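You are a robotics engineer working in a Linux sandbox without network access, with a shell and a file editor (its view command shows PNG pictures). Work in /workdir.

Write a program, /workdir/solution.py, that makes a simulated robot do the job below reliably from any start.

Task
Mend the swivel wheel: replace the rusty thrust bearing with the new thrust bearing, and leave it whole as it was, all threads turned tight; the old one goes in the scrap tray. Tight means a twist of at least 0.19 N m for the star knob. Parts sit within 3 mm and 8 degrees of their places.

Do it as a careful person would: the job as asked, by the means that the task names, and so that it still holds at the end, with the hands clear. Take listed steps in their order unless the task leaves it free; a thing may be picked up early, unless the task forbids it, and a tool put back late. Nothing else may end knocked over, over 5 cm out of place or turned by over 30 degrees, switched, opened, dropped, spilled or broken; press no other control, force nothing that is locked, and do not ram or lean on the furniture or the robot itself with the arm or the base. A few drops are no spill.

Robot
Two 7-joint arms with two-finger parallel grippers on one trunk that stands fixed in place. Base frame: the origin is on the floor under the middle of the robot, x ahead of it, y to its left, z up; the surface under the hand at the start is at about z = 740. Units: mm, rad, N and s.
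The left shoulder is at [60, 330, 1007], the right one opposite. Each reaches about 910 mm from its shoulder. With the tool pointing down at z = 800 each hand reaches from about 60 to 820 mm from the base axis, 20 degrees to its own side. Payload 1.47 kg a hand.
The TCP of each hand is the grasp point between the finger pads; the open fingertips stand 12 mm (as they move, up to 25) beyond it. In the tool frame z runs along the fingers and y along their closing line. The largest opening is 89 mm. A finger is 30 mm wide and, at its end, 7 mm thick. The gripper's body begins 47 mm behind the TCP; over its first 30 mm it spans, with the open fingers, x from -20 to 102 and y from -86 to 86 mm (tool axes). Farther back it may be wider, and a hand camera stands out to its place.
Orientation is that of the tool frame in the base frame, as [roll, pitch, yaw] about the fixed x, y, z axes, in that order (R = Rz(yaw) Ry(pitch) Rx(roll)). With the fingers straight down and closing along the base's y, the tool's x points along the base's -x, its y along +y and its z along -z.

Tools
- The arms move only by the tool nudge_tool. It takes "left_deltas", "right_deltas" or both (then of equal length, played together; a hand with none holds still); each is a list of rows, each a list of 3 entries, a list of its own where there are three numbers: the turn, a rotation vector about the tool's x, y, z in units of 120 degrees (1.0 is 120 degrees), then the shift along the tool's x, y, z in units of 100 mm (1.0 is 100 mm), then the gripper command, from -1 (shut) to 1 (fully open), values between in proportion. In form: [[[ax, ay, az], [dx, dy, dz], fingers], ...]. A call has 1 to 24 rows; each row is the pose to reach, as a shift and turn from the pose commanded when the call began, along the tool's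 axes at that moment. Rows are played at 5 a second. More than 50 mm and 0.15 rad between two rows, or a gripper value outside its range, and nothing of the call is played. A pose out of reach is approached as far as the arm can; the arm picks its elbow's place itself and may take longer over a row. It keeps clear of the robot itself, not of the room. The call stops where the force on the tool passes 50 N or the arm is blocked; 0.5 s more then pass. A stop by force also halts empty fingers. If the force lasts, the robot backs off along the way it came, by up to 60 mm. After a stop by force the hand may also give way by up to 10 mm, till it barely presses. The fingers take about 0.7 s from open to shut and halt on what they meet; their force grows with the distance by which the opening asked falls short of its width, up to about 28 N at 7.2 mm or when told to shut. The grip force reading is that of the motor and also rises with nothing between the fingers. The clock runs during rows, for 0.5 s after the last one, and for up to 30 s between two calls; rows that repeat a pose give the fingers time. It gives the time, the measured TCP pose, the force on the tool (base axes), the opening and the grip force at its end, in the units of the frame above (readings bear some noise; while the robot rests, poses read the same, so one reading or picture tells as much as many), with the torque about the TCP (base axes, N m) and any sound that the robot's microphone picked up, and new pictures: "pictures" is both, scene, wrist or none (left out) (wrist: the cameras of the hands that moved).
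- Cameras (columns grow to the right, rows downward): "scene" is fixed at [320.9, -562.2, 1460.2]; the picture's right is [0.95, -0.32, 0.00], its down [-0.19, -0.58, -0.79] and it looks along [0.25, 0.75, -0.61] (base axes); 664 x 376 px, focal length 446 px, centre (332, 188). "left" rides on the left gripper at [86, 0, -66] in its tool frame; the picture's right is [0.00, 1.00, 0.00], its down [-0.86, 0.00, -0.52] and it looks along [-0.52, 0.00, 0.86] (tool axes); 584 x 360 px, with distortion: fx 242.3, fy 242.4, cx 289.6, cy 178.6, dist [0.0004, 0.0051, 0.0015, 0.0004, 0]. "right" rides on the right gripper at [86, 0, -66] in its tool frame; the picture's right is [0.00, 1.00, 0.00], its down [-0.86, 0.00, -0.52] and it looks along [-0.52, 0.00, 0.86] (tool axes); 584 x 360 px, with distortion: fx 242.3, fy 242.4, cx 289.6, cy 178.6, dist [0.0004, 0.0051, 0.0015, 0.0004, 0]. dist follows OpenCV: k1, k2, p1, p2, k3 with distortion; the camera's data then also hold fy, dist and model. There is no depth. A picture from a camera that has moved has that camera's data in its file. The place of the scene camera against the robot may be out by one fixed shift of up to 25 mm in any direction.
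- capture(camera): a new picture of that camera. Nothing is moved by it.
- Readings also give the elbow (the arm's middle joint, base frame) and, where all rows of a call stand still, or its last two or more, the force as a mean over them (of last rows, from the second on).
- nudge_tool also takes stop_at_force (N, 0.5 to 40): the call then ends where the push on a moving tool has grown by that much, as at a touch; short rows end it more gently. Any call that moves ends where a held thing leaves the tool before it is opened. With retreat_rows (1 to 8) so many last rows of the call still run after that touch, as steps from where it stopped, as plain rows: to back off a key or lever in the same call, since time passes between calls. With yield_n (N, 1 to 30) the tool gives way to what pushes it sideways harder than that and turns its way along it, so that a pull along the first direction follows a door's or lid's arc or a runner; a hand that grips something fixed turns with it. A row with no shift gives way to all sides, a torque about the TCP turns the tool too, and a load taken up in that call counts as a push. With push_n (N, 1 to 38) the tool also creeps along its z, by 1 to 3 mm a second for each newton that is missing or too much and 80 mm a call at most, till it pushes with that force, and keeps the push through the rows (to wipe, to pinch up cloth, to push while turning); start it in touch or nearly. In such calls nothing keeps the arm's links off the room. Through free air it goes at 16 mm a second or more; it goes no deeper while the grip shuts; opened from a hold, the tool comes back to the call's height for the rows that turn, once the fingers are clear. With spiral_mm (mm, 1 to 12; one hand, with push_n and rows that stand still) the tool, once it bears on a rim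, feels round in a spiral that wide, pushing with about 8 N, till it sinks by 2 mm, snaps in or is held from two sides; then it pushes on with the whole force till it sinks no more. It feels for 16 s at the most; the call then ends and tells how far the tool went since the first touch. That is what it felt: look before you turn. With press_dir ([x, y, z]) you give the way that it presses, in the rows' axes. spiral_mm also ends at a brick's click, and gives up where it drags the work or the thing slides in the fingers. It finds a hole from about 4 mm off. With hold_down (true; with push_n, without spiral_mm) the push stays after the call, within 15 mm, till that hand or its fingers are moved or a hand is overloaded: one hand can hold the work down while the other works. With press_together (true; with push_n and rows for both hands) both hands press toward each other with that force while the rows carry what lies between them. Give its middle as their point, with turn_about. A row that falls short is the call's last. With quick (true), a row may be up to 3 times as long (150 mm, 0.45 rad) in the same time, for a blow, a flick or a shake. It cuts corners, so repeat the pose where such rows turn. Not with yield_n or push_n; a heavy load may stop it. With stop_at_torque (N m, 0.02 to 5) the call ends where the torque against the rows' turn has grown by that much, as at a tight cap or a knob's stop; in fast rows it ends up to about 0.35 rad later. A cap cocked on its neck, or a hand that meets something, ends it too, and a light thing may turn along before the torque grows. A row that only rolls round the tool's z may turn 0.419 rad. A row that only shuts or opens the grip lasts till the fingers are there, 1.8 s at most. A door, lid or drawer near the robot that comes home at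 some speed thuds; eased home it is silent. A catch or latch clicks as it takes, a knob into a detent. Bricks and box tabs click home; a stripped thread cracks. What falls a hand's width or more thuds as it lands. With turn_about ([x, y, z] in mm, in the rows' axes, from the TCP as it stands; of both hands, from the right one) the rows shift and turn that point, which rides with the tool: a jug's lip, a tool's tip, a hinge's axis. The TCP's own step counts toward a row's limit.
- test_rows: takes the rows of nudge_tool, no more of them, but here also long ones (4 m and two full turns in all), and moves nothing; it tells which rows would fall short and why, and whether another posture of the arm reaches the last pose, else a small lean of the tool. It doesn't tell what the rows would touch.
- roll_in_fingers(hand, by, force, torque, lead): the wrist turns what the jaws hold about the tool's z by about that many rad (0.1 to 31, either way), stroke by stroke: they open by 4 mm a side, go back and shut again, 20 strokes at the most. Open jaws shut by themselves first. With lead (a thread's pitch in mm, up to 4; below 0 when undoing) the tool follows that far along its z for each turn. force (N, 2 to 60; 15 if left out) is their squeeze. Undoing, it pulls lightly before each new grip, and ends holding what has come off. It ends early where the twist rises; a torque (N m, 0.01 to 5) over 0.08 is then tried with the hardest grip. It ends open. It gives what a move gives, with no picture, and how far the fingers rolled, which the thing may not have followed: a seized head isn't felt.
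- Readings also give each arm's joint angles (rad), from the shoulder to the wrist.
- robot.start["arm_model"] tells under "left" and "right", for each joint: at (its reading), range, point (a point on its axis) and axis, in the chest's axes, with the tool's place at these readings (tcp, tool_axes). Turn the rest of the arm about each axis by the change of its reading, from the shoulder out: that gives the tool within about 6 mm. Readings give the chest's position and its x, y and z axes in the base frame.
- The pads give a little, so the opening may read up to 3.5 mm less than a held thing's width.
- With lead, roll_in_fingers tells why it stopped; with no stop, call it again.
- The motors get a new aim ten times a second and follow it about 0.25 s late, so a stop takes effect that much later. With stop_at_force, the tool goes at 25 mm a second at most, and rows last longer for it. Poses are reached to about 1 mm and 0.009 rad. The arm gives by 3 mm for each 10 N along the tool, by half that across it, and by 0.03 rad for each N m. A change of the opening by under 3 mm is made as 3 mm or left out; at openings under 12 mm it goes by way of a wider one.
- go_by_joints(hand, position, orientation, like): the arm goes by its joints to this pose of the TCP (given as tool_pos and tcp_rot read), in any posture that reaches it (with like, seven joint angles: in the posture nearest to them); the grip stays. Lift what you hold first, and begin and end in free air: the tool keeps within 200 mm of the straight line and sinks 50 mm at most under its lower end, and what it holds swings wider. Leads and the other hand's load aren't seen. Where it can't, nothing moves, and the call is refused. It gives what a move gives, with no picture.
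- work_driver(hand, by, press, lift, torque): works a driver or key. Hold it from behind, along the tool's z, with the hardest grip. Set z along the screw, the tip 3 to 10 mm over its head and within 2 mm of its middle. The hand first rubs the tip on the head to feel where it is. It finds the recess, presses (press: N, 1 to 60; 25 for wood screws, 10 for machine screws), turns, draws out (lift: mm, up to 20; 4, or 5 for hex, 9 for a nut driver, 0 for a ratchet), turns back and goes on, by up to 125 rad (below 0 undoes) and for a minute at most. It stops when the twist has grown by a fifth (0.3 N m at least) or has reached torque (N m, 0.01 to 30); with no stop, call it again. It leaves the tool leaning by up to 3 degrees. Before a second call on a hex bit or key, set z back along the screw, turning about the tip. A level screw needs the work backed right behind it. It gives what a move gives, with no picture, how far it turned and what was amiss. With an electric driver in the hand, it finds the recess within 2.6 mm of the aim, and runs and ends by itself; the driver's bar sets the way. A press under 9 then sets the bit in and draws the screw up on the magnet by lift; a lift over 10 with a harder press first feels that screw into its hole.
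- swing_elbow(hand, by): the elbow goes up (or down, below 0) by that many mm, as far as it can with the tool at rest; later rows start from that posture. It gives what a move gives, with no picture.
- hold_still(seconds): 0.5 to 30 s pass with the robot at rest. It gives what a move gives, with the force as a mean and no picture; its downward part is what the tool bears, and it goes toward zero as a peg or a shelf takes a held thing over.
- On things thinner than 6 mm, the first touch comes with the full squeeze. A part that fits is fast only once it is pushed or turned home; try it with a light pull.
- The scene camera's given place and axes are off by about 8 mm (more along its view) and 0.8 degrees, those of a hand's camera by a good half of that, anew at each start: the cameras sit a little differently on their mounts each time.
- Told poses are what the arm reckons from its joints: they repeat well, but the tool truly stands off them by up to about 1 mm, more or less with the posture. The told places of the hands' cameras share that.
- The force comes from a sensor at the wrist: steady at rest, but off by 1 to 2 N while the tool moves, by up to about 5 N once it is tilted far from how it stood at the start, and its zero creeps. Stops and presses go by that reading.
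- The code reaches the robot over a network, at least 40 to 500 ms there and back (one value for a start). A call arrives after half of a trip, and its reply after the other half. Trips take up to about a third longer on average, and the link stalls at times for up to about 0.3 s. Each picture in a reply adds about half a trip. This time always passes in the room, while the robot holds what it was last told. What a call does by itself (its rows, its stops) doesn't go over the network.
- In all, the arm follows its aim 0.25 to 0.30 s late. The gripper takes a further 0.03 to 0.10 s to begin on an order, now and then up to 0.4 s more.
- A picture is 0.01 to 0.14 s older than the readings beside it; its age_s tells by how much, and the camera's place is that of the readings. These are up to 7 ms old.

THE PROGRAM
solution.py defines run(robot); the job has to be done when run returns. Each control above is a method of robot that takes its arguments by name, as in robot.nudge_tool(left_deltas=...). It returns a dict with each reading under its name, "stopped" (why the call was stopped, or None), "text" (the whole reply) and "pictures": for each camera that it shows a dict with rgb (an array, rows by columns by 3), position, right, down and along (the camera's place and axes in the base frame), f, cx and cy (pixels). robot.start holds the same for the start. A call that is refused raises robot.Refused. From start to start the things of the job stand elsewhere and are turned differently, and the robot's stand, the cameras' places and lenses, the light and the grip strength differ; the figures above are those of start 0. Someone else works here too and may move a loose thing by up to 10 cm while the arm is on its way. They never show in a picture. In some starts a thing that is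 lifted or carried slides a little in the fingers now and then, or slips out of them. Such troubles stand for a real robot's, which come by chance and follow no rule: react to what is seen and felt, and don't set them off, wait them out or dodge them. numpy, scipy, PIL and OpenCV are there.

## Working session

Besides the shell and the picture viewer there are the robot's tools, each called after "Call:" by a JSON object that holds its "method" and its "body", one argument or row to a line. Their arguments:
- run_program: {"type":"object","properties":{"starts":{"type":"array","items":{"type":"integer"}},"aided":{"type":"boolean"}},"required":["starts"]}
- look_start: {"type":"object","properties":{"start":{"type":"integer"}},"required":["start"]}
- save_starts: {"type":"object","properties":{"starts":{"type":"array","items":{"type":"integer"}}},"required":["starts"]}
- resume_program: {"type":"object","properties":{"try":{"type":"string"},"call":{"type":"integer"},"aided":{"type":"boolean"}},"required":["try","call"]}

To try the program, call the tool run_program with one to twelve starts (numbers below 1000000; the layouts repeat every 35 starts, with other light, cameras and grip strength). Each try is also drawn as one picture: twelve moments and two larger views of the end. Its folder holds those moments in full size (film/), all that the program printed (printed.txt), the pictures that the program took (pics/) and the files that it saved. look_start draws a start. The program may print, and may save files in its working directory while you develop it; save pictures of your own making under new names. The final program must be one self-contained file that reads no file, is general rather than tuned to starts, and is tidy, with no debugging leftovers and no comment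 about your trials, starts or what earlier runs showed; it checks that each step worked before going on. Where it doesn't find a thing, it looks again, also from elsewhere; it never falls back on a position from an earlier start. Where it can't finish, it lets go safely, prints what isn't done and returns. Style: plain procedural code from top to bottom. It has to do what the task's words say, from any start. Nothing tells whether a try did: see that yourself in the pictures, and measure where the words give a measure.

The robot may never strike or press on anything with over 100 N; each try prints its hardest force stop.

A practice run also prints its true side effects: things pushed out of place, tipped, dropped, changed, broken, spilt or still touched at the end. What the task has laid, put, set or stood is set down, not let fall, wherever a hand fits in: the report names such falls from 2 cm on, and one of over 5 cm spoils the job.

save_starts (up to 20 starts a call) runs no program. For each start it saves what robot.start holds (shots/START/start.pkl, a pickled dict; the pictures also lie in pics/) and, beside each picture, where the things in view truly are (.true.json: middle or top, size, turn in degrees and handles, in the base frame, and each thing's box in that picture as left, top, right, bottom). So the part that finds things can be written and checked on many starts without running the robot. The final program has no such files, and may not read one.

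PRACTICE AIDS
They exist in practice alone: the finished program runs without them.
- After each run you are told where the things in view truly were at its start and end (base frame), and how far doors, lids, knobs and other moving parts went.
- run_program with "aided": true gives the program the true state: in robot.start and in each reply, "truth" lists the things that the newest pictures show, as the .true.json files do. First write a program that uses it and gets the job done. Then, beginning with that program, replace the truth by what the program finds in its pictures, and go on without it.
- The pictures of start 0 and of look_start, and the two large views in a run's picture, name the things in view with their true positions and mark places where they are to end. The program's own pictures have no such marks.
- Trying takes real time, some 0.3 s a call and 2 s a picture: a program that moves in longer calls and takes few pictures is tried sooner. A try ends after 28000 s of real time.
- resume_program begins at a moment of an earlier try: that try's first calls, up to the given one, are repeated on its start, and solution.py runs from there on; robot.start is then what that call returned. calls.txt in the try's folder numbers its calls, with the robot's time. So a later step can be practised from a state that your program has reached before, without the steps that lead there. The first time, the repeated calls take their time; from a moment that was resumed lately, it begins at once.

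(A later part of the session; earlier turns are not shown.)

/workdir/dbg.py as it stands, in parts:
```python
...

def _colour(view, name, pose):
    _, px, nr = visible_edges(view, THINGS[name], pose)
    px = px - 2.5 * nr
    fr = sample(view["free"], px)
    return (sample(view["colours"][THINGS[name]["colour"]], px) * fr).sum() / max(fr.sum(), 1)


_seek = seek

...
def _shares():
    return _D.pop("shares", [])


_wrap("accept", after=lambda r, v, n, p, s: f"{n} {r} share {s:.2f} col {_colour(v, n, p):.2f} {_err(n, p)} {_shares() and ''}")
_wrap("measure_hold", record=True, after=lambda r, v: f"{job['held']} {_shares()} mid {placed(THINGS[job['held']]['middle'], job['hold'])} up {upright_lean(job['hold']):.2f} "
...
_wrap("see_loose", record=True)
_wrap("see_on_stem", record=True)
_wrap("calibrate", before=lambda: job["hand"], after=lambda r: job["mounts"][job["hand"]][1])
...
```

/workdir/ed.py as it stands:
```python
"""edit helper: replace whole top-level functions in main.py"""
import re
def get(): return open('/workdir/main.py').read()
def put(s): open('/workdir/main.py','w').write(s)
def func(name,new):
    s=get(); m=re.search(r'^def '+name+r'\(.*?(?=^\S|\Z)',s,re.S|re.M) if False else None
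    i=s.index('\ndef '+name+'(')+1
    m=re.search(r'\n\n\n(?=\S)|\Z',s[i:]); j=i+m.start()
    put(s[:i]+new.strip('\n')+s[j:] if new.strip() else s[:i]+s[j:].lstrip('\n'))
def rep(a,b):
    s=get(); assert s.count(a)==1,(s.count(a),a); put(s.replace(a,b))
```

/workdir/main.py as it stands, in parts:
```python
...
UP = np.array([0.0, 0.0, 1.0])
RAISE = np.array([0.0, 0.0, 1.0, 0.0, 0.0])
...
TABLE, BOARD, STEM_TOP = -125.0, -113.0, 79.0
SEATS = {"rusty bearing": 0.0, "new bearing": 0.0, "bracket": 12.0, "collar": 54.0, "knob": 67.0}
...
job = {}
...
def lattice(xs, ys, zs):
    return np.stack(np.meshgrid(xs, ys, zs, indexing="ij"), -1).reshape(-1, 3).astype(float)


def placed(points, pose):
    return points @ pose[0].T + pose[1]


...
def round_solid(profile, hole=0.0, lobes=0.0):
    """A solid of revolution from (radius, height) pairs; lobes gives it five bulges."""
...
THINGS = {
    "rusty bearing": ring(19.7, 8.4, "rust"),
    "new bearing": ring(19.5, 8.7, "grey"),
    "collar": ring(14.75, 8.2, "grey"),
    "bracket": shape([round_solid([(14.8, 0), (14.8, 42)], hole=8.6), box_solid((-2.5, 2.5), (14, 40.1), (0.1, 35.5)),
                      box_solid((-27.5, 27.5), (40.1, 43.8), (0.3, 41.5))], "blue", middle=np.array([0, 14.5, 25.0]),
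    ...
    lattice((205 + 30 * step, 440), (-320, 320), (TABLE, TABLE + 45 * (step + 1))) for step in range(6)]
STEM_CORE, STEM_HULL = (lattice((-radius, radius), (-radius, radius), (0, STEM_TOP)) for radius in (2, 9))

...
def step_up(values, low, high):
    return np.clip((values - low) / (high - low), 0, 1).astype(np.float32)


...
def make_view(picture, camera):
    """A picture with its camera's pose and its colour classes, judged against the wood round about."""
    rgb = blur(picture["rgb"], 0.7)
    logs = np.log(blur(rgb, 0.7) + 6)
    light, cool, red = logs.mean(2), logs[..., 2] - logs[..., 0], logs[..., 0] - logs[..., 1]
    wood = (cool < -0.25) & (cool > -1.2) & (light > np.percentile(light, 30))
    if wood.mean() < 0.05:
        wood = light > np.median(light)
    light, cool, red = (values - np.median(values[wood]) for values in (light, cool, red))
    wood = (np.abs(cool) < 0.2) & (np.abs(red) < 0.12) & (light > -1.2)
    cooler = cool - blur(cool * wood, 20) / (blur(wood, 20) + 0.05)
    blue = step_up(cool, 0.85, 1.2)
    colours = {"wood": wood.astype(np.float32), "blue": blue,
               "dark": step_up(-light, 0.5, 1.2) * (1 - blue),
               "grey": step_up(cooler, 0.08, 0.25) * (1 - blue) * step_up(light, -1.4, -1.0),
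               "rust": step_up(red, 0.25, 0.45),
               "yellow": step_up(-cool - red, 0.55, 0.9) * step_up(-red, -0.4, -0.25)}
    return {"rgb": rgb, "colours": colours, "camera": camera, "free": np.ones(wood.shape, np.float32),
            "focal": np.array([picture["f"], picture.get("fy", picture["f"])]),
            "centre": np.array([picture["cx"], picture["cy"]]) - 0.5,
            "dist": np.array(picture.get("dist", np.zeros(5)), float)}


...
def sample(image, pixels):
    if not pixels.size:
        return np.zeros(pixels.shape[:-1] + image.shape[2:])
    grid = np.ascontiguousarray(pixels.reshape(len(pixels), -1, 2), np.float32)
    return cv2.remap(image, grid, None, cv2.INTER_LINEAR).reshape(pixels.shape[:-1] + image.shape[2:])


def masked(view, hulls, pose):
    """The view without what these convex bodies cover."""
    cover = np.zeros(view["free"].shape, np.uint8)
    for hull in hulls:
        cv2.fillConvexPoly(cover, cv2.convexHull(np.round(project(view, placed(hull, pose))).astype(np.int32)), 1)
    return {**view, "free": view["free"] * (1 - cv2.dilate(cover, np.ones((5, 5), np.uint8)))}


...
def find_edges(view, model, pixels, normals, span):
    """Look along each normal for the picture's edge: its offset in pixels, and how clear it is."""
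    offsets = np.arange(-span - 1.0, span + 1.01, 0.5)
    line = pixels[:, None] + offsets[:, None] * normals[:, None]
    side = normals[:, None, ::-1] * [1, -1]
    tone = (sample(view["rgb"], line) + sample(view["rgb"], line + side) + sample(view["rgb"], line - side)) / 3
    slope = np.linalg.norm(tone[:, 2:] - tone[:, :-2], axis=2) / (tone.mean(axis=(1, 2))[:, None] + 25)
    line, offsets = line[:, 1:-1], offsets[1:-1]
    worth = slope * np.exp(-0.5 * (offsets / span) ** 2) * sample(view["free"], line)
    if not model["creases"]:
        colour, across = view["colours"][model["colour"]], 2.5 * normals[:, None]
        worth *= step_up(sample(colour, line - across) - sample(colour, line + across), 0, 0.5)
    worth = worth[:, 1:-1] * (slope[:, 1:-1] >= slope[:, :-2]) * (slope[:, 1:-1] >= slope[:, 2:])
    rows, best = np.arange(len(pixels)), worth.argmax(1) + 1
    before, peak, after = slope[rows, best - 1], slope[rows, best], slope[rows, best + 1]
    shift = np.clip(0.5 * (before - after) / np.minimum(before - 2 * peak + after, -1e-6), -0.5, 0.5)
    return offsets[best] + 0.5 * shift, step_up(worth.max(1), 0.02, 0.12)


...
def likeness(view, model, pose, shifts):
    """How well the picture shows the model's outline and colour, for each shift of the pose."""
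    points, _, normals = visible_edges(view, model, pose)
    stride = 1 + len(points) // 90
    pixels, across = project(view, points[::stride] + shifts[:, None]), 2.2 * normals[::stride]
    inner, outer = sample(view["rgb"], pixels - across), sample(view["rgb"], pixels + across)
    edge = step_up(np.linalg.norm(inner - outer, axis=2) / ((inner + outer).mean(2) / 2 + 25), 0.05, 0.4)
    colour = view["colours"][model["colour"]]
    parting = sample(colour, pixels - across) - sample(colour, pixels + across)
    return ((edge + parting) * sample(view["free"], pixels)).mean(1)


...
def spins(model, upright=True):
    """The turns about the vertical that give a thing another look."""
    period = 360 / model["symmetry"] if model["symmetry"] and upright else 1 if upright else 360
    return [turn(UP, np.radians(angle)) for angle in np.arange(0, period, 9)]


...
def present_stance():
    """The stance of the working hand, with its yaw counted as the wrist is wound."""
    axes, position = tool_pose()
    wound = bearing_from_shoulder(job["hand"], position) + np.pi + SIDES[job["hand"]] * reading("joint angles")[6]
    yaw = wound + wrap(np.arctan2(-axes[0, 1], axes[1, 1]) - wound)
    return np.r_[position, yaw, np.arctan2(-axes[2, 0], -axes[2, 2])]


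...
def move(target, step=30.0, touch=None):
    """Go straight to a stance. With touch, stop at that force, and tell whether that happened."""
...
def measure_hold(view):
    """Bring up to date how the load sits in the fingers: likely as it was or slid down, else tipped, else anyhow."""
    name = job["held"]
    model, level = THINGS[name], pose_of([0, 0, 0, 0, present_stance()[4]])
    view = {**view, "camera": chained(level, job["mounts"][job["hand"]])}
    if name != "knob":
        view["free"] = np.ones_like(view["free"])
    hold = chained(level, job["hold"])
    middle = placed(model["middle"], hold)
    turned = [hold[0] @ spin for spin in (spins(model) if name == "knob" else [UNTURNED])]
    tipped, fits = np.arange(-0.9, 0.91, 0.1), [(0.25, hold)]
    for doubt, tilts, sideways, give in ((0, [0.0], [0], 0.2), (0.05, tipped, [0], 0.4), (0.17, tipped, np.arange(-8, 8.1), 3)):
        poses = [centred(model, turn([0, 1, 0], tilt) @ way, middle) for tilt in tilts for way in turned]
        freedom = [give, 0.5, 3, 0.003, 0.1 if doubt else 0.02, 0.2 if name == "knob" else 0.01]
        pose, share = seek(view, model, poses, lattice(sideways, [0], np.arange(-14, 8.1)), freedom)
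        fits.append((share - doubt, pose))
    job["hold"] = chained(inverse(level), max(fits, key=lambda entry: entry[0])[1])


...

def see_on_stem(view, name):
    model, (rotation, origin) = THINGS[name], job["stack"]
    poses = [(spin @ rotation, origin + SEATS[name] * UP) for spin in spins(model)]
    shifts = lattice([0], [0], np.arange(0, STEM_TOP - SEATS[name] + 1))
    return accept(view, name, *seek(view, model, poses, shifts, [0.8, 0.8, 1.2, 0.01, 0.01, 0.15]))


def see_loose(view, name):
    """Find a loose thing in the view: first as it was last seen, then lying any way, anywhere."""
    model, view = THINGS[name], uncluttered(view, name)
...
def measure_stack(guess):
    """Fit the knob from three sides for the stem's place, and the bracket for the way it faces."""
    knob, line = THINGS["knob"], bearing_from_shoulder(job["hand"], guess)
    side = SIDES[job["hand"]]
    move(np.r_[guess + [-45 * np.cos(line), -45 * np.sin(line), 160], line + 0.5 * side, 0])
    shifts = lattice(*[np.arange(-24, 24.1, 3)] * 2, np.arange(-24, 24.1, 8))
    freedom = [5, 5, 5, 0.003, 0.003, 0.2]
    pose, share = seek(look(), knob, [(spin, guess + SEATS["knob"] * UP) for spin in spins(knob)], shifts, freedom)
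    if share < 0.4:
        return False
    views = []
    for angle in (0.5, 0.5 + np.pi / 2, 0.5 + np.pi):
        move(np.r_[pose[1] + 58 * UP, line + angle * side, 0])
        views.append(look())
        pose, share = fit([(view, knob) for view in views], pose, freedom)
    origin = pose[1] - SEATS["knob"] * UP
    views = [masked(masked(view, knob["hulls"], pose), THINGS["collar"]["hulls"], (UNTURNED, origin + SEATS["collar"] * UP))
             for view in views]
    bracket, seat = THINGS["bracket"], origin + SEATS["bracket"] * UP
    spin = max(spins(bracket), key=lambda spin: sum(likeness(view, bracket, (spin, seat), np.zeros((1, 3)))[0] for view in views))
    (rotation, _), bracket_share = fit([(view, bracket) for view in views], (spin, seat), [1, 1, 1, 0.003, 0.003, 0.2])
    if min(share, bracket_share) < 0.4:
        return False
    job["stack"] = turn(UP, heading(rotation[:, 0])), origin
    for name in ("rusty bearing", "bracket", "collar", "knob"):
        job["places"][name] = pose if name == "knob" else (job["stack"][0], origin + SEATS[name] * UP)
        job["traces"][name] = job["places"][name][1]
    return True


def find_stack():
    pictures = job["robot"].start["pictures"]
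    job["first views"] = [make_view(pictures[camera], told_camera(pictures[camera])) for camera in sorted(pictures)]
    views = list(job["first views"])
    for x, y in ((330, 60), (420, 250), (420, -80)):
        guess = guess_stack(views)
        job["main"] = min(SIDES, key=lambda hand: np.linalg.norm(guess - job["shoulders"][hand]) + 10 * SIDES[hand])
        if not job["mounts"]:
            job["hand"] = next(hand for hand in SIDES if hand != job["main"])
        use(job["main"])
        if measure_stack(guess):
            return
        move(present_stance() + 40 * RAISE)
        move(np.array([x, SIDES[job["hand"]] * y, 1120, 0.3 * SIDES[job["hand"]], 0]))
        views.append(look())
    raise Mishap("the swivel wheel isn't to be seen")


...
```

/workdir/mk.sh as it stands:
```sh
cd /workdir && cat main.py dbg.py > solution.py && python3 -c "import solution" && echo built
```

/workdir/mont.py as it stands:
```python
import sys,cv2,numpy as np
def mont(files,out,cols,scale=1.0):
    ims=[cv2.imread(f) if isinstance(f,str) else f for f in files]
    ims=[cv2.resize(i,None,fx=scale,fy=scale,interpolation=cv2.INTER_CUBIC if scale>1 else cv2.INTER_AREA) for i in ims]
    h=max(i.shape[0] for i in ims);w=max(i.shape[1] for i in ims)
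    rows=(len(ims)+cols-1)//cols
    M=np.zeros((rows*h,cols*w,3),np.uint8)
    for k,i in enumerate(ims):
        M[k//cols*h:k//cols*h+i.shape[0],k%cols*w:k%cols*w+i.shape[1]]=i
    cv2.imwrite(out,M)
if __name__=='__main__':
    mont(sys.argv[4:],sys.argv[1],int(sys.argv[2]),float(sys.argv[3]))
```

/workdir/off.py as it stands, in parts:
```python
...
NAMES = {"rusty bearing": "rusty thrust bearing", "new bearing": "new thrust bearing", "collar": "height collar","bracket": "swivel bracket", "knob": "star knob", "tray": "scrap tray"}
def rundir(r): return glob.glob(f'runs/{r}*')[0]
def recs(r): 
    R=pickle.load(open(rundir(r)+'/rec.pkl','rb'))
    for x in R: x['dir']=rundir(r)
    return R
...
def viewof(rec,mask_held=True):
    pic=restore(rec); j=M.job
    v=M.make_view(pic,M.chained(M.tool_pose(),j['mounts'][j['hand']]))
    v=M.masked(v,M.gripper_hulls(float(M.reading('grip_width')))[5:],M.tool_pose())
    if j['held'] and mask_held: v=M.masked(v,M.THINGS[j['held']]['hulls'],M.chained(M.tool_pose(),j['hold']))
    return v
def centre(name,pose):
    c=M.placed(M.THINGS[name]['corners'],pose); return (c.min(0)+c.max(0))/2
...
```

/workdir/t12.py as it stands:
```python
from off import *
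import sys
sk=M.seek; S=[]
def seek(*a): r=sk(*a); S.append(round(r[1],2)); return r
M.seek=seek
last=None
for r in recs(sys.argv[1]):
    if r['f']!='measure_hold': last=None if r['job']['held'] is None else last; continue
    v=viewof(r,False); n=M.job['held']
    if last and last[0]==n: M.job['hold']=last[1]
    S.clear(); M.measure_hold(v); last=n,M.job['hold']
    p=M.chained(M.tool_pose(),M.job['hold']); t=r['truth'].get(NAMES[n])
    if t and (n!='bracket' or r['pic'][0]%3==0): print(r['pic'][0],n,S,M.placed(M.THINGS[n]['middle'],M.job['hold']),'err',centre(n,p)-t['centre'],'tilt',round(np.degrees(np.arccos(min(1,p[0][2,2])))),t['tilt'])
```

View /workdir/v/a.png

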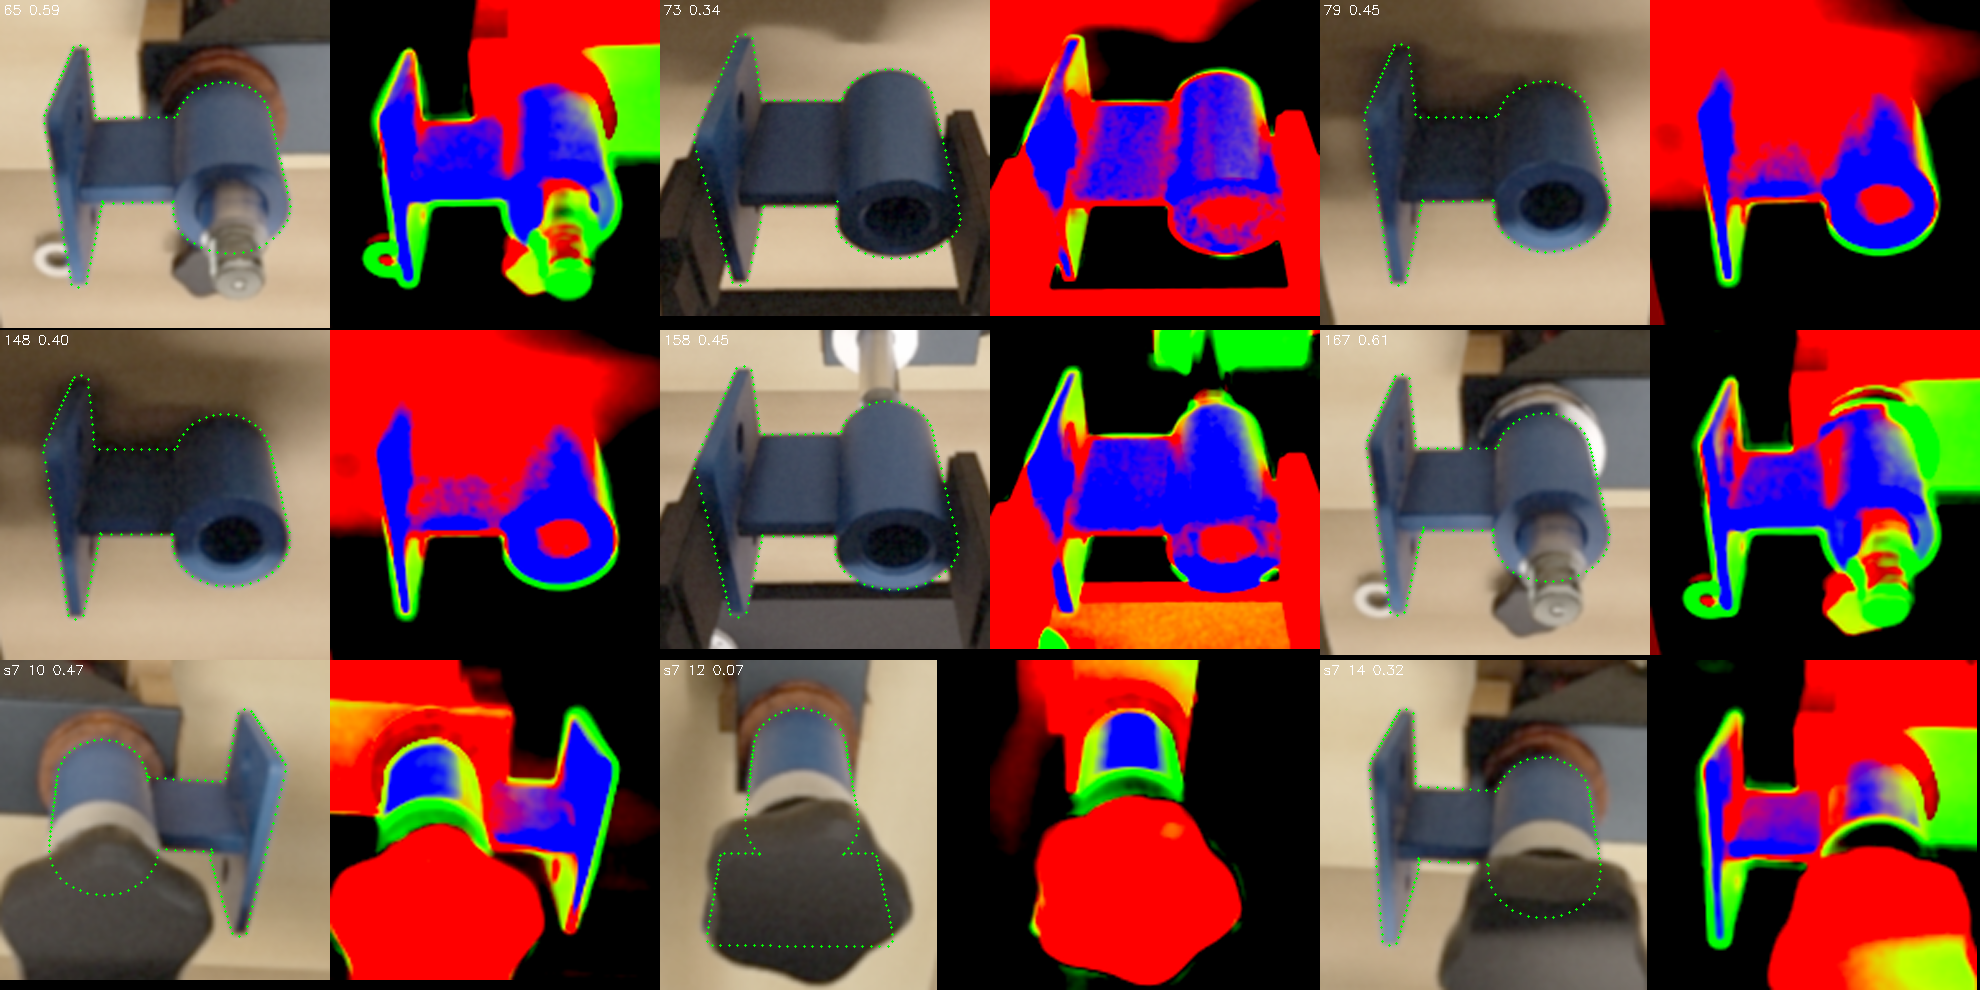

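```bash
cd /workdir && python3 - <<'EOF'
from ed import *
rep('''    return {"rgb": rgb, "colours": colours, "camera": camera,''','''    contrasts = {**colours, "blue": 2 * cool, "dark": 1.5 * (np.minimum(cool, 0.6) - light)}
    return {"rgb": rgb, "colours": colours, "contrasts": contrasts, "camera": camera,''')
rep('''        colour, across = view["colours"][model["colour"]], 2.5 * normals[:, None]
        worth *= step_up(sample(colour, line - across) - sample(colour, line + across), 0, 0.5)''','''        contrast, across = view["contrasts"][model["colour"]], 2.5 * normals[:, None]
        worth *= step_up(sample(contrast, line - across) - sample(contrast, line + across), 0, 0.5)''')
rep('''    colour = view["colours"][model["colour"]]
    parting = sample(colour, pixels - across) - sample(colour, pixels + across)
''','''    contrast = view["contrasts"][model["colour"]]
    parting = np.clip(sample(contrast, pixels - across) - sample(contrast, pixels + across), -1, 1)
''')
func('accept','''
def colour_share(view, model, pose):
    """How much of a thing's patch in the picture has its colour."""
    patch = view["free"] - masked(view, model["hulls"], pose)["free"]
    return (view["colours"][model["colour"]] * patch).sum() / max(patch.sum(), 1)


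def accept(view, name, pose, share):
    """Note a thing's pose if both its outline and its colour are there."""
    if share < 0.42 or colour_share(view, THINGS[name], pose) < 0.15:
        return False
    job["places"][name] = pose
    job["traces"][name] = placed(THINGS[name]["middle"], pose)
    return True
''')
func('see_on_stem','''
def see_on_stem(view, name):
    """Find a part on the stem: on its seat, unless it fits clearly better higher up."""
    model, (rotation, origin) = THINGS[name], job["stack"]
    poses = [(spin @ rotation, origin + SEATS[name] * UP) for spin in spins(model)]
    seated = seek(view, model, poses, np.zeros((1, 3)), [0.8, 0.8, 0.3, 0.01, 0.01, 0.15])
    raised = seek(view, model, poses, lattice([0], [0], np.arange(0, STEM_TOP - SEATS[name] + 1)), [0.8, 0.8, 1.2, 0.01, 0.01, 0.15])
    return accept(view, name, *(raised if raised[1] > seated[1] + 0.15 else seated))
''')
rep("    if min(share, bracket_share) < 0.4:","    if share < 0.45 or bracket_share < 0.3:")
rep("        move(present_stance() + 40 * RAISE)\n","")
s=open('dbg.py').read()
a=s.index("def _colour"); b=s.index("_seek = seek")
s=s[:a]+'def _colour(view, name, pose):\n    return colour_share(view, THINGS[name], pose)\n\n\n'+s[b:]
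s=s.replace("{_shares() and ''}","{_shares()[-2:]}")
open('dbg.py','w').write(s)
EOF
cat > t16.py <<'EOF'
"""replay see_* records"""
from off import *
import sys
sk=M.seek; S=[]
def seek(*a): r=sk(*a); S.append(round(r[1],2)); return r
M.seek=seek
ac=M.accept
def accept(v,n,p,s):
    r=ac(v,n,p,s); t=cur['truth'].get(NAMES[n])
    e=centre(n,p)-t['centre'] if t else None
    flag='' if (e is not None and np.abs(e).max()<5)==r else ' <<<<'
    if flag or len(sys.argv)>2 and sys.argv[2] in n+'all': print(cur['dir'][5:],cur['pic'][0],cur['f'][4:],n,r,S[-2:],f"{s:.2f} col {M.colour_share(v,M.THINGS[n],p):.2f}",e,flag)
    return r
M.accept=accept
for d in sorted(glob.glob(f'runs/{sys.argv[1]}*')):
  for cur in recs(d[5:]):
    if cur['f']=='measure_hold': continue
    v=viewof(cur); S.clear(); getattr(M,cur['f'])(v,*cur['args'])
EOF
sed -i "s/def rundir(r): return glob.glob(f'runs\/{r}\*')\[0\]/def rundir(r): return sorted(glob.glob(f'runs\/{r}*'))[0]/" off.py
python3 t16.py 013_start0 all; python3 t16.py 011; python3 t12.py 013_start0 | grep "bracket\|knob"
```

```text
013_start0 17 loose tray True [0.67] 0.67 col 0.36 [ 0.8 -1.8 -1.8] 
013_start0 22 loose new bearing True [0.86] 0.86 col 0.70 [0.1 0.2 1.6] 
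013_start0 43 loose knob True [0.76] 0.76 col 0.86 [0.1 0.7 0.8] 
013_start0 46 on_stem collar True [0.49, 0.49] 0.49 col 0.58 [-0.4  0.5  1.4] 
013_start0 60 loose collar True [0.79] 0.79 col 0.51 [ 0.  -0.5  1. ] 
013_start0 65 on_stem bracket True [0.82, 0.88] 0.82 col 0.50 [-0.3 -0.2  1.2] 
013_start0 79 loose bracket True [0.82] 0.82 col 0.40 [-0.8  0.3  0.1] 
013_start0 81 on_stem rusty bearing True [0.45, 0.46] 0.45 col 0.43 [-0.7  0.8  1.4] 
013_start0 92 on_stem rusty bearing True [0.59, 0.6] 0.59 col 0.52 [ 0.3 -0.1  1.4] 
013_start0 94 on_stem rusty bearing True [0.54, 0.5] 0.54 col 0.48 [ 0.2 -0.3  1.4] 
013_start0 96 on_stem rusty bearing True [0.56, 0.56] 0.56 col 0.59 [ 0.5 -0.   1.4] 
013_start0 98 on_stem rusty bearing True [0.54, 0.5] 0.54 col 0.48 [ 0.3 -0.6  1.4] 
013_start0 100 on_stem rusty bearing True [0.48, 0.49] 0.48 col 0.53 [ 0.1 -0.1  1.4] 
013_start0 102 on_stem rusty bearing True [0.53, 0.53] 0.53 col 0.48 [ 0.1 -0.5  1.4] 
013_start0 112 loose tray True [0.84] 0.84 col 0.48 [-3.2 -2.4  1.4] 
013_start0 114 loose tray True [0.75] 0.75 col 0.35 [-0.5 -2.1  0.7] 
013_start0 120 loose rusty bearing True [0.68] 0.68 col 0.78 [-0.1 -0.9 -2.7] 
013_start0 127 loose new bearing True [0.85] 0.85 col 0.72 [-0.2  0.5  1.6] 
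013_start0 145 on_stem new bearing True [0.65, 0.64] 0.65 col 0.74 [ 0.6 -0.   1.4] 
013_start0 148 loose bracket True [0.84] 0.84 col 0.41 [-1.1  0.2  0.1] 
013_start0 167 on_stem bracket True [0.76, 0.85] 0.76 col 0.46 [-0.4  0.3  1.2] 
013_start0 172 loose collar True [0.73] 0.73 col 0.48 [-0.3 -0.1  0.9] 
013_start0 191 on_stem collar True [0.54, 0.56] 0.54 col 0.67 [-0.1  0.7  1.4] 
013_start0 195 loose knob True [0.8] 0.80 col 0.88 [-0.9  1.3  0.5] 
013_start0 220 on_stem knob True [0.12, 0.74] 0.74 col 0.85 [-0.1  1.4  1.3] 
013_start0 235 on_stem knob True [0.8, 0.82] 0.80 col 0.82 [ 0.4 -0.5  1.2] 
011_start0 249 on_stem collar True [0.43, 0.43] 0.43 col 0.48 [-224.2 -181.3  180.3]  <<<<
33 knob [0.91, 0.91, 0.76] [-0.7 -0.1 20.7] err [ 0.6 -1.6 -0.2] tilt 0 0
37 knob [0.96, 0.96, 0.63] [-0.7  0.  20.6] err [0.5 1.4 0.5] tilt 0 0
153 bracket [0.84, 0.84, 0.84] [ 0.4 -0.1 12.6] err [-0.9  0.5 -0.1] tilt 0 0
200 knob [0.94, 0.93, 0.91] [-0.2  0.  15. ] err [-0.3  1.2  0.1] tilt 1 1
206 knob [0.91, 0.88, 0.89] [-0.1  0.  15. ] err [ 1.1 -1.4  0.3] tilt 0 0
```

```bash
cd /workdir && python3 - <<'EOF'
from ed import *
rep('''STEM_CORE, STEM_HULL = (lattice((-radius, radius), (-radius, radius), (0, STEM_TOP)) for radius in (2, 9))''','''STEM_CORE = lattice((-2, 2), (-2, 2), (0, STEM_TOP))
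STEM_HULL = round_solid([(8, 0), (8, 66), (6, STEM_TOP)])["corners"]''')
rep('''    poses = [(spin @ rotation, origin + SEATS[name] * UP) for spin in spins(model)]
''','''    if name != "knob":
        view = masked(view, [np.maximum(STEM_HULL, [-99, -99, SEATS[name] + model["corners"][:, 2].max()])], job["stack"])
    poses = [(spin @ rotation, origin + SEATS[name] * UP) for spin in spins(model)]
''')
EOF
python3 t16.py 01[13]_start0 all | grep on_stem
cat > t17.py <<'EOF'
"""cross test: every on_stem view against every ring name; and loose search for names that are absent"""
from off import *
import sys
sk=M.seek; S=[]
def seek(*a): r=sk(*a); S.append(round(r[1],2)); return r
M.seek=seek
def accept(v,n,p,s):
    t=cur['truth'].get(NAMES[n]); e=centre(n,p)-t['centre'] if t else None
    ok=e is not None and np.abs(e).max()<5
    if not ok and s>0.3: print(cur['dir'][5:],cur['pic'][0],cur['args'],'as',n,S[-2:],f"{s:.2f} col {M.colour_share(v,M.THINGS[n],p):.2f}",e)
    return False
M.accept=accept
for d in sorted(glob.glob(f'runs/{sys.argv[1]}*')):
  for cur in recs(d[5:]):
    if cur['f']!='see_on_stem': continue
    v=viewof(cur)
    for n in M.SEATS: S.clear(); M.see_on_stem(v,n)
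EOF
python3 t17.py 01[13]_start0
```

```text
011_start0 55 on_stem collar True [0.72, 0.72] 0.72 col 0.55 [-0.1  0.6  1.3] 
011_start0 75 on_stem bracket True [0.89, 0.92] 0.89 col 0.54 [-0.4  0.   1.2] 
011_start0 106 on_stem rusty bearing True [0.56, 0.59] 0.56 col 0.65 [-0.6 -0.3  1.3] 
011_start0 185 on_stem new bearing True [0.6, 0.62] 0.60 col 0.80 [0.2 0.6 1.3] 
011_start0 221 on_stem bracket True [0.79, 0.85] 0.79 col 0.56 [-0.3 -0.2  1.1] 
011_start0 249 on_stem collar True [0.47, 0.47] 0.47 col 0.29 [-224.2 -181.4  180.3]  <<<<
013_start0 46 on_stem collar True [0.68, 0.68] 0.68 col 0.47 [-0.4  0.5  1.4] 
013_start0 65 on_stem bracket True [0.88, 0.94] 0.88 col 0.56 [-0.3 -0.2  1.2] 
013_start0 81 on_stem rusty bearing True [0.55, 0.58] 0.55 col 0.64 [-0.6  0.7  1.4] 
013_start0 92 on_stem rusty bearing True [0.81, 0.8] 0.81 col 0.63 [ 0.4 -0.2  1.4] 
013_start0 94 on_stem rusty bearing True [0.55, 0.56] 0.55 col 0.69 [ 0.3 -0.4  1.4] 
013_start0 96 on_stem rusty bearing True [0.78, 0.78] 0.78 col 0.71 [ 0.5 -0.1  1.4] 
013_start0 98 on_stem rusty bearing True [0.54, 0.56] 0.54 col 0.69 [ 0.3 -0.4  1.4] 
013_start0 100 on_stem rusty bearing True [0.64, 0.65] 0.64 col 0.67 [ 0.2 -0.1  1.4] 
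013_start0 102 on_stem rusty bearing True [0.56, 0.57] 0.56 col 0.69 [ 0.2 -0.4  1.4] 
013_start0 145 on_stem new bearing True [0.74, 0.76] 0.74 col 0.82 [ 0.6 -0.1  1.4] 
013_start0 167 on_stem bracket True [0.81, 0.89] 0.81 col 0.51 [-0.4  0.3  1.2] 
013_start0 191 on_stem collar True [0.7, 0.71] 0.70 col 0.51 [0.  0.6 1.4] 
013_start0 220 on_stem knob True [0.12, 0.74] 0.74 col 0.85 [-0.1  1.4  1.3] 
013_start0 235 on_stem knob True [0.8, 0.82] 0.80 col 0.82 [ 0.4 -0.5  1.2] 
011_start0 55 ['collar'] as new bearing [0.51, 0.25] 0.51 col 0.17 [ -19.3 -163.5  114.3]
011_start0 75 ['bracket'] as new bearing [0.57, 0.37] 0.57 col 0.14 [ -19.1 -163.4  114.3]
011_start0 75 ['bracket'] as collar [0.4, 0.41] 0.40 col 0.17 [256.1 -43.4 180.2]
011_start0 106 ['rusty bearing'] as new bearing [0.49, 0.21] 0.49 col 0.00 [ -19.4 -163.3  114.3]
011_start0 185 ['new bearing'] as rusty bearing [0.69, 0.7] 0.69 col 0.00 [ -1.  224.7 110.3]
011_start0 221 ['bracket'] as rusty bearing [0.59, 0.59] 0.59 col 0.00 [ -1.6 224.7 110.3]
011_start0 221 ['bracket'] as collar [0.42, 0.41] 0.42 col 0.13 [255.9 -43.7 180.3]
011_start0 249 ['collar'] as rusty bearing [0.59, 0.54] 0.59 col 0.00 [ -1.1 225.2 110.3]
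011_start0 249 ['collar'] as collar [0.47, 0.47] 0.47 col 0.29 [-224.2 -181.4  180.3]
013_start0 46 ['collar'] as new bearing [0.59, 0.14] 0.59 col 0.20 [ -19.3 -163.4  114.4]
013_start0 65 ['bracket'] as new bearing [0.63, 0.35] 0.63 col 0.14 [ -19.1 -163.6  114.4]
013_start0 65 ['bracket'] as collar [0.41, 0.36] 0.41 col 0.22 [185.2 -99.6 180.3]
013_start0 81 ['rusty bearing'] as new bearing [0.44, 0.57] 0.44 col 0.00 [ -19.4 -163.4  114.4]
013_start0 81 ['rusty bearing'] as collar [0.13, 0.33] 0.33 col 0.00 [ 185.6 -100.1  202.3]
013_start0 92 ['rusty bearing'] as new bearing [0.74, 0.75] 0.74 col 0.08 [ -19.5 -163.   114.4]
013_start0 94 ['rusty bearing'] as new bearing [0.48, 0.26] 0.48 col 0.01 [ -19.6 -163.5  114.4]
013_start0 96 ['rusty bearing'] as new bearing [0.71, 0.7] 0.71 col 0.04 [ -19.3 -163.1  114.4]
013_start0 98 ['rusty bearing'] as new bearing [0.47, 0.26] 0.47 col 0.01 [ -19.5 -163.5  114.4]
013_start0 100 ['rusty bearing'] as new bearing [0.59, 0.62] 0.59 col 0.07 [ -19.7 -163.1  114.4]
013_start0 102 ['rusty bearing'] as new bearing [0.49, 0.25] 0.49 col 0.00 [ -19.6 -163.5  114.4]
013_start0 145 ['new bearing'] as rusty bearing [0.79, 0.79] 0.79 col 0.00 [  0.5 227.9 110.4]
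013_start0 167 ['bracket'] as rusty bearing [0.62, 0.63] 0.62 col 0.00 [  0.5 228.1 110.4]
013_start0 167 ['bracket'] as collar [0.36, 0.41] 0.36 col 0.19 [185.7 -99.2 180.3]
013_start0 191 ['collar'] as rusty bearing [0.53, 0.54] 0.53 col 0.00 [  0.9 227.8 110.4]
013_start0 220 ['knob'] as rusty bearing [0.65, 0.66] 0.65 col 0.00 [  1.1 227.6 110.4]
013_start0 235 ['knob'] as rusty bearing [0.59, 0.6] 0.59 col 0.00 [  0.9 227.9 110.4]
```

```bash
cd /workdir && python3 - <<'EOF'
from ed import *
rep('''    if share < 0.42 or colour_share(view, THINGS[name], pose) < 0.15:
''','''    colour = colour_share(view, THINGS[name], pose)
    if share < 0.35 or colour < 0.15 or share + colour < 0.92:
''')
EOF
bash mk.sh
```

```text
built
```

Call:
{"method": "run_program", "body": {
  "starts": [7,9,1,3,21,23],
  "aided": true
}}

```text
start 7: the program ran to its end; ended at 745 s after 211 calls; force stops 0; side effects: none; picture: runs/014_start7/film.png
truly, at the start (base frame, mm): new thrust bearing middle [698.0, 239.0, 758.0], turned 136.0 degrees; swivel bracket middle [675.0, 65.0, 898.0], turned -90.0 degrees; height collar middle [675.0, 50.0, 925.0], turned -90.0 degrees; star knob middle [675.0, 50.0, 945.0], turned -90.0 degrees; rusty thrust bearing middle [675.0, 50.0, 871.0], turned -90.0 degrees; scrap top [675.0, -175.0, 756.0], turned -90.0 degrees; swivel wheel fork middle [675.0, 18.0, 848.0], turned -90.0 degrees
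truly, at the end (base frame, mm): new thrust bearing middle [675.0, 50.0, 871.0], turned 137.0 degrees; swivel bracket middle [675.0, 64.0, 898.0], turned -91.0 degrees; height collar middle [675.0, 50.0, 925.0], turned -90.0 degrees; star knob middle [675.0, 50.0, 945.0], turned 147.0 degrees; rusty thrust bearing middle [673.0, -174.0, 762.0], turned -85.0 degrees; scrap top [675.0, -175.0, 756.0], turned -90.0 degrees
The new bearing is in, the knob is tight, and the rusty bearing is in the tray.

start 9: the program ran to its end; ended at 993 s after 314 calls; force stops 0; side effects: none; picture: runs/014_start9/film.png
truly, at the start (base frame, mm): new thrust bearing middle [693.0, 37.0, 758.0], turned 28.0 degrees; swivel bracket middle [675.0, -35.0, 898.0], turned -90.0 degrees; height collar middle [675.0, -50.0, 925.0], turned -90.0 degrees; star knob middle [675.0, -50.0, 945.0], turned -90.0 degrees; rusty thrust bearing middle [675.0, -50.0, 871.0], turned -90.0 degrees; scrap top [675.0, -275.0, 756.0], turned -90.0 degrees
truly, at the end (base frame, mm): new thrust bearing middle [675.0, -50.0, 871.0], turned 30.0 degrees; swivel bracket middle [676.0, -35.0, 898.0], turned -91.0 degrees; height collar middle [676.0, -50.0, 925.0], turned -89.0 degrees; star knob middle [675.0, -49.0, 945.0], turned -124.0 degrees; rusty thrust bearing middle [675.0, -275.0, 762.0], turned -119.0 degrees; scrap top [675.0, -275.0, 756.0], turned -90.0 degrees
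The new bearing is in, the knob is tight, and the rusty bearing is in the tray.

start 1: the program ran to its end; ended at 1004 s after 376 calls; force stops 0; side effects: none; picture: runs/014_start1/film.png
truly, at the start (base frame, mm): new thrust bearing middle [505.0, 0.0, 758.0], turned -109.0 degrees; swivel bracket middle [575.0, 15.0, 898.0], turned -90.0 degrees; height collar middle [575.0, 0.0, 925.0], turned -90.0 degrees; star knob middle [575.0, 0.0, 945.0], turned -90.0 degrees; rusty thrust bearing middle [575.0, 0.0, 871.0], turned -90.0 degrees; scrap top [575.0, -225.0, 756.0], turned -90.0 degrees; swivel wheel fork middle [575.0, -32.0, 848.0], turned -90.0 degrees; scrap tray middle [575.0, -225.0, 766.0], turned -90.0 degrees
truly, at the end (base frame, mm): new thrust bearing middle [575.0, 0.0, 871.0], turned -121.0 degrees; swivel bracket middle [575.0, 15.0, 898.0], turned -90.0 degrees; height collar middle [575.0, 0.0, 925.0], turned -90.0 degrees; star knob middle [575.0, 0.0, 945.0], turned 63.0 degrees; rusty thrust bearing middle [575.0, -225.0, 762.0], turned -135.0 degrees; scrap top [575.0, -225.0, 756.0], turned -90.0 degrees
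Trying again: the new bearing doesn't stay in one place.
Trying again: the new bearing doesn't stay in one place.
Trying again: the new bearing doesn't stay in one place.
The new bearing is in, the knob is tight, and the rusty bearing is in the tray.

start 3: the program ran to its end; ended at 715 s after 217 calls; force stops 0; side effects: none; picture: runs/014_start3/film.png
truly, at the start (base frame, mm): new thrust bearing middle [575.0, 171.0, 758.0], turned -127.0 degrees; swivel bracket middle [575.0, 115.0, 898.0], turned -90.0 degrees; height collar middle [575.0, 100.0, 925.0], turned -90.0 degrees; star knob middle [575.0, 100.0, 945.0], turned -90.0 degrees; rusty thrust bearing middle [575.0, 100.0, 871.0], turned -90.0 degrees; scrap top [575.0, -125.0, 756.0], turned -90.0 degrees; swivel wheel fork middle [575.0, 68.0, 848.0], turned -90.0 degrees; scrap tray middle [575.0, -125.0, 766.0], turned -90.0 degrees
truly, at the end (base frame, mm): new thrust bearing middle [575.0, 100.0, 871.0], turned -128.0 degrees; swivel bracket middle [575.0, 114.0, 898.0], turned -90.0 degrees; height collar middle [575.0, 100.0, 925.0], turned -100.0 degrees; star knob middle [575.0, 100.0, 945.0], turned 146.0 degrees; rusty thrust bearing middle [572.0, -127.0, 762.0], turned -45.0 degrees; scrap top [575.0, -125.0, 756.0], turned -90.0 degrees
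The new bearing is in, the knob is tight, and the rusty bearing is in the tray.

start 21: the program ran to its end; ended at 440 s after 114 calls; force stops 0; side effects: none; picture: runs/014_start21/film.png
truly, at the start (base frame, mm): new thrust bearing middle [441.0, 275.0, 746.0], turned -31.0 degrees; swivel bracket middle [625.0, 165.0, 898.0], turned -90.0 degrees; height collar middle [625.0, 150.0, 925.0], turned -90.0 degrees; star knob middle [625.0, 150.0, 945.0], turned -90.0 degrees; rusty thrust bearing middle [625.0, 150.0, 871.0], turned -90.0 degrees; scrap top [625.0, -75.0, 756.0], turned -90.0 degrees; scrap tray middle [625.0, -75.0, 766.0], turned -90.0 degrees; swivel wheel fork middle [625.0, 118.0, 848.0], turned -90.0 degrees
truly, at the end (base frame, mm): new thrust bearing middle [441.0, 275.0, 746.0], turned -31.0 degrees; swivel bracket middle [441.0, -39.0, 761.0], turned -90.0 degrees; star knob middle [440.0, 160.0, 753.0], turned 48.0 degrees; rusty thrust bearing middle [364.0, 103.0, 746.0], turned -56.0 degrees; scrap top [625.0, -75.0, 756.0], turned -90.0 degrees
Trying again: the arm doesn't reach that far.
Trying again: the arm doesn't reach that far.
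Trying again: the arm doesn't reach that far.
the arm doesn't reach that far
Trying again: the arm doesn't reach that far.
Trying again: the arm doesn't reach that far.
the arm doesn't reach that far
Trying again: the arm doesn't reach that far.
the arm doesn't reach that far
Trying again: the arm doesn't reach that far.
the arm doesn't reach that far
Trying again: the arm doesn't reach that far.
the arm doesn't reach that far
Stopped: the rusty bearing couldn't be brought to the tray. Not done: rusty bearing to the tray, new bearing to the stem, bracket to the stem, collar to the stem, knob to the stem, tightening the knob.

start 23: the program ran to its end; ended at 699 s after 311 calls; force stops 0; side effects: none; picture: runs/014_start23/film.png
truly, at the start (base frame, mm): new thrust bearing middle [497.0, -70.0, 758.0], turned -39.0 degrees; swivel bracket middle [575.0, -35.0, 898.0], turned -90.0 degrees; height collar middle [575.0, -50.0, 925.0], turned -90.0 degrees; star knob middle [575.0, -50.0, 945.0], turned -90.0 degrees; rusty thrust bearing middle [575.0, -50.0, 871.0], turned -90.0 degrees; scrap top [575.0, -275.0, 756.0], turned -90.0 degrees; swivel wheel fork middle [575.0, -82.0, 848.0], turned -90.0 degrees
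truly, at the end (base frame, mm): new thrust bearing middle [497.0, -70.0, 758.0], turned -39.0 degrees; swivel bracket middle [391.0, 61.0, 761.0], turned -90.0 degrees; height collar middle [391.0, -140.0, 746.0], turned -90.0 degrees; star knob middle [392.0, -39.0, 753.0], turned -117.0 degrees; rusty thrust bearing middle [580.0, -275.0, 762.0], turned -105.0 degrees; scrap top [575.0, -275.0, 756.0], turned -90.0 degrees
Trying again: the new bearing doesn't stay in one place.
Trying again: the new bearing doesn't stay in one place.
Trying again: the new bearing doesn't stay in one place.
Trying again: the new bearing doesn't stay in one place.
Trying again: there is no room to take the new bearing.
Trying again: the new bearing doesn't stay in one place.
Trying again: the new bearing doesn't stay in one place.
Trying again: there is no room to take the new bearing.
Stopped: the new bearing couldn't be brought to the stem. Not done: new bearing to the stem, bracket to the stem, collar to the stem, knob to the stem, tightening the knob.
```

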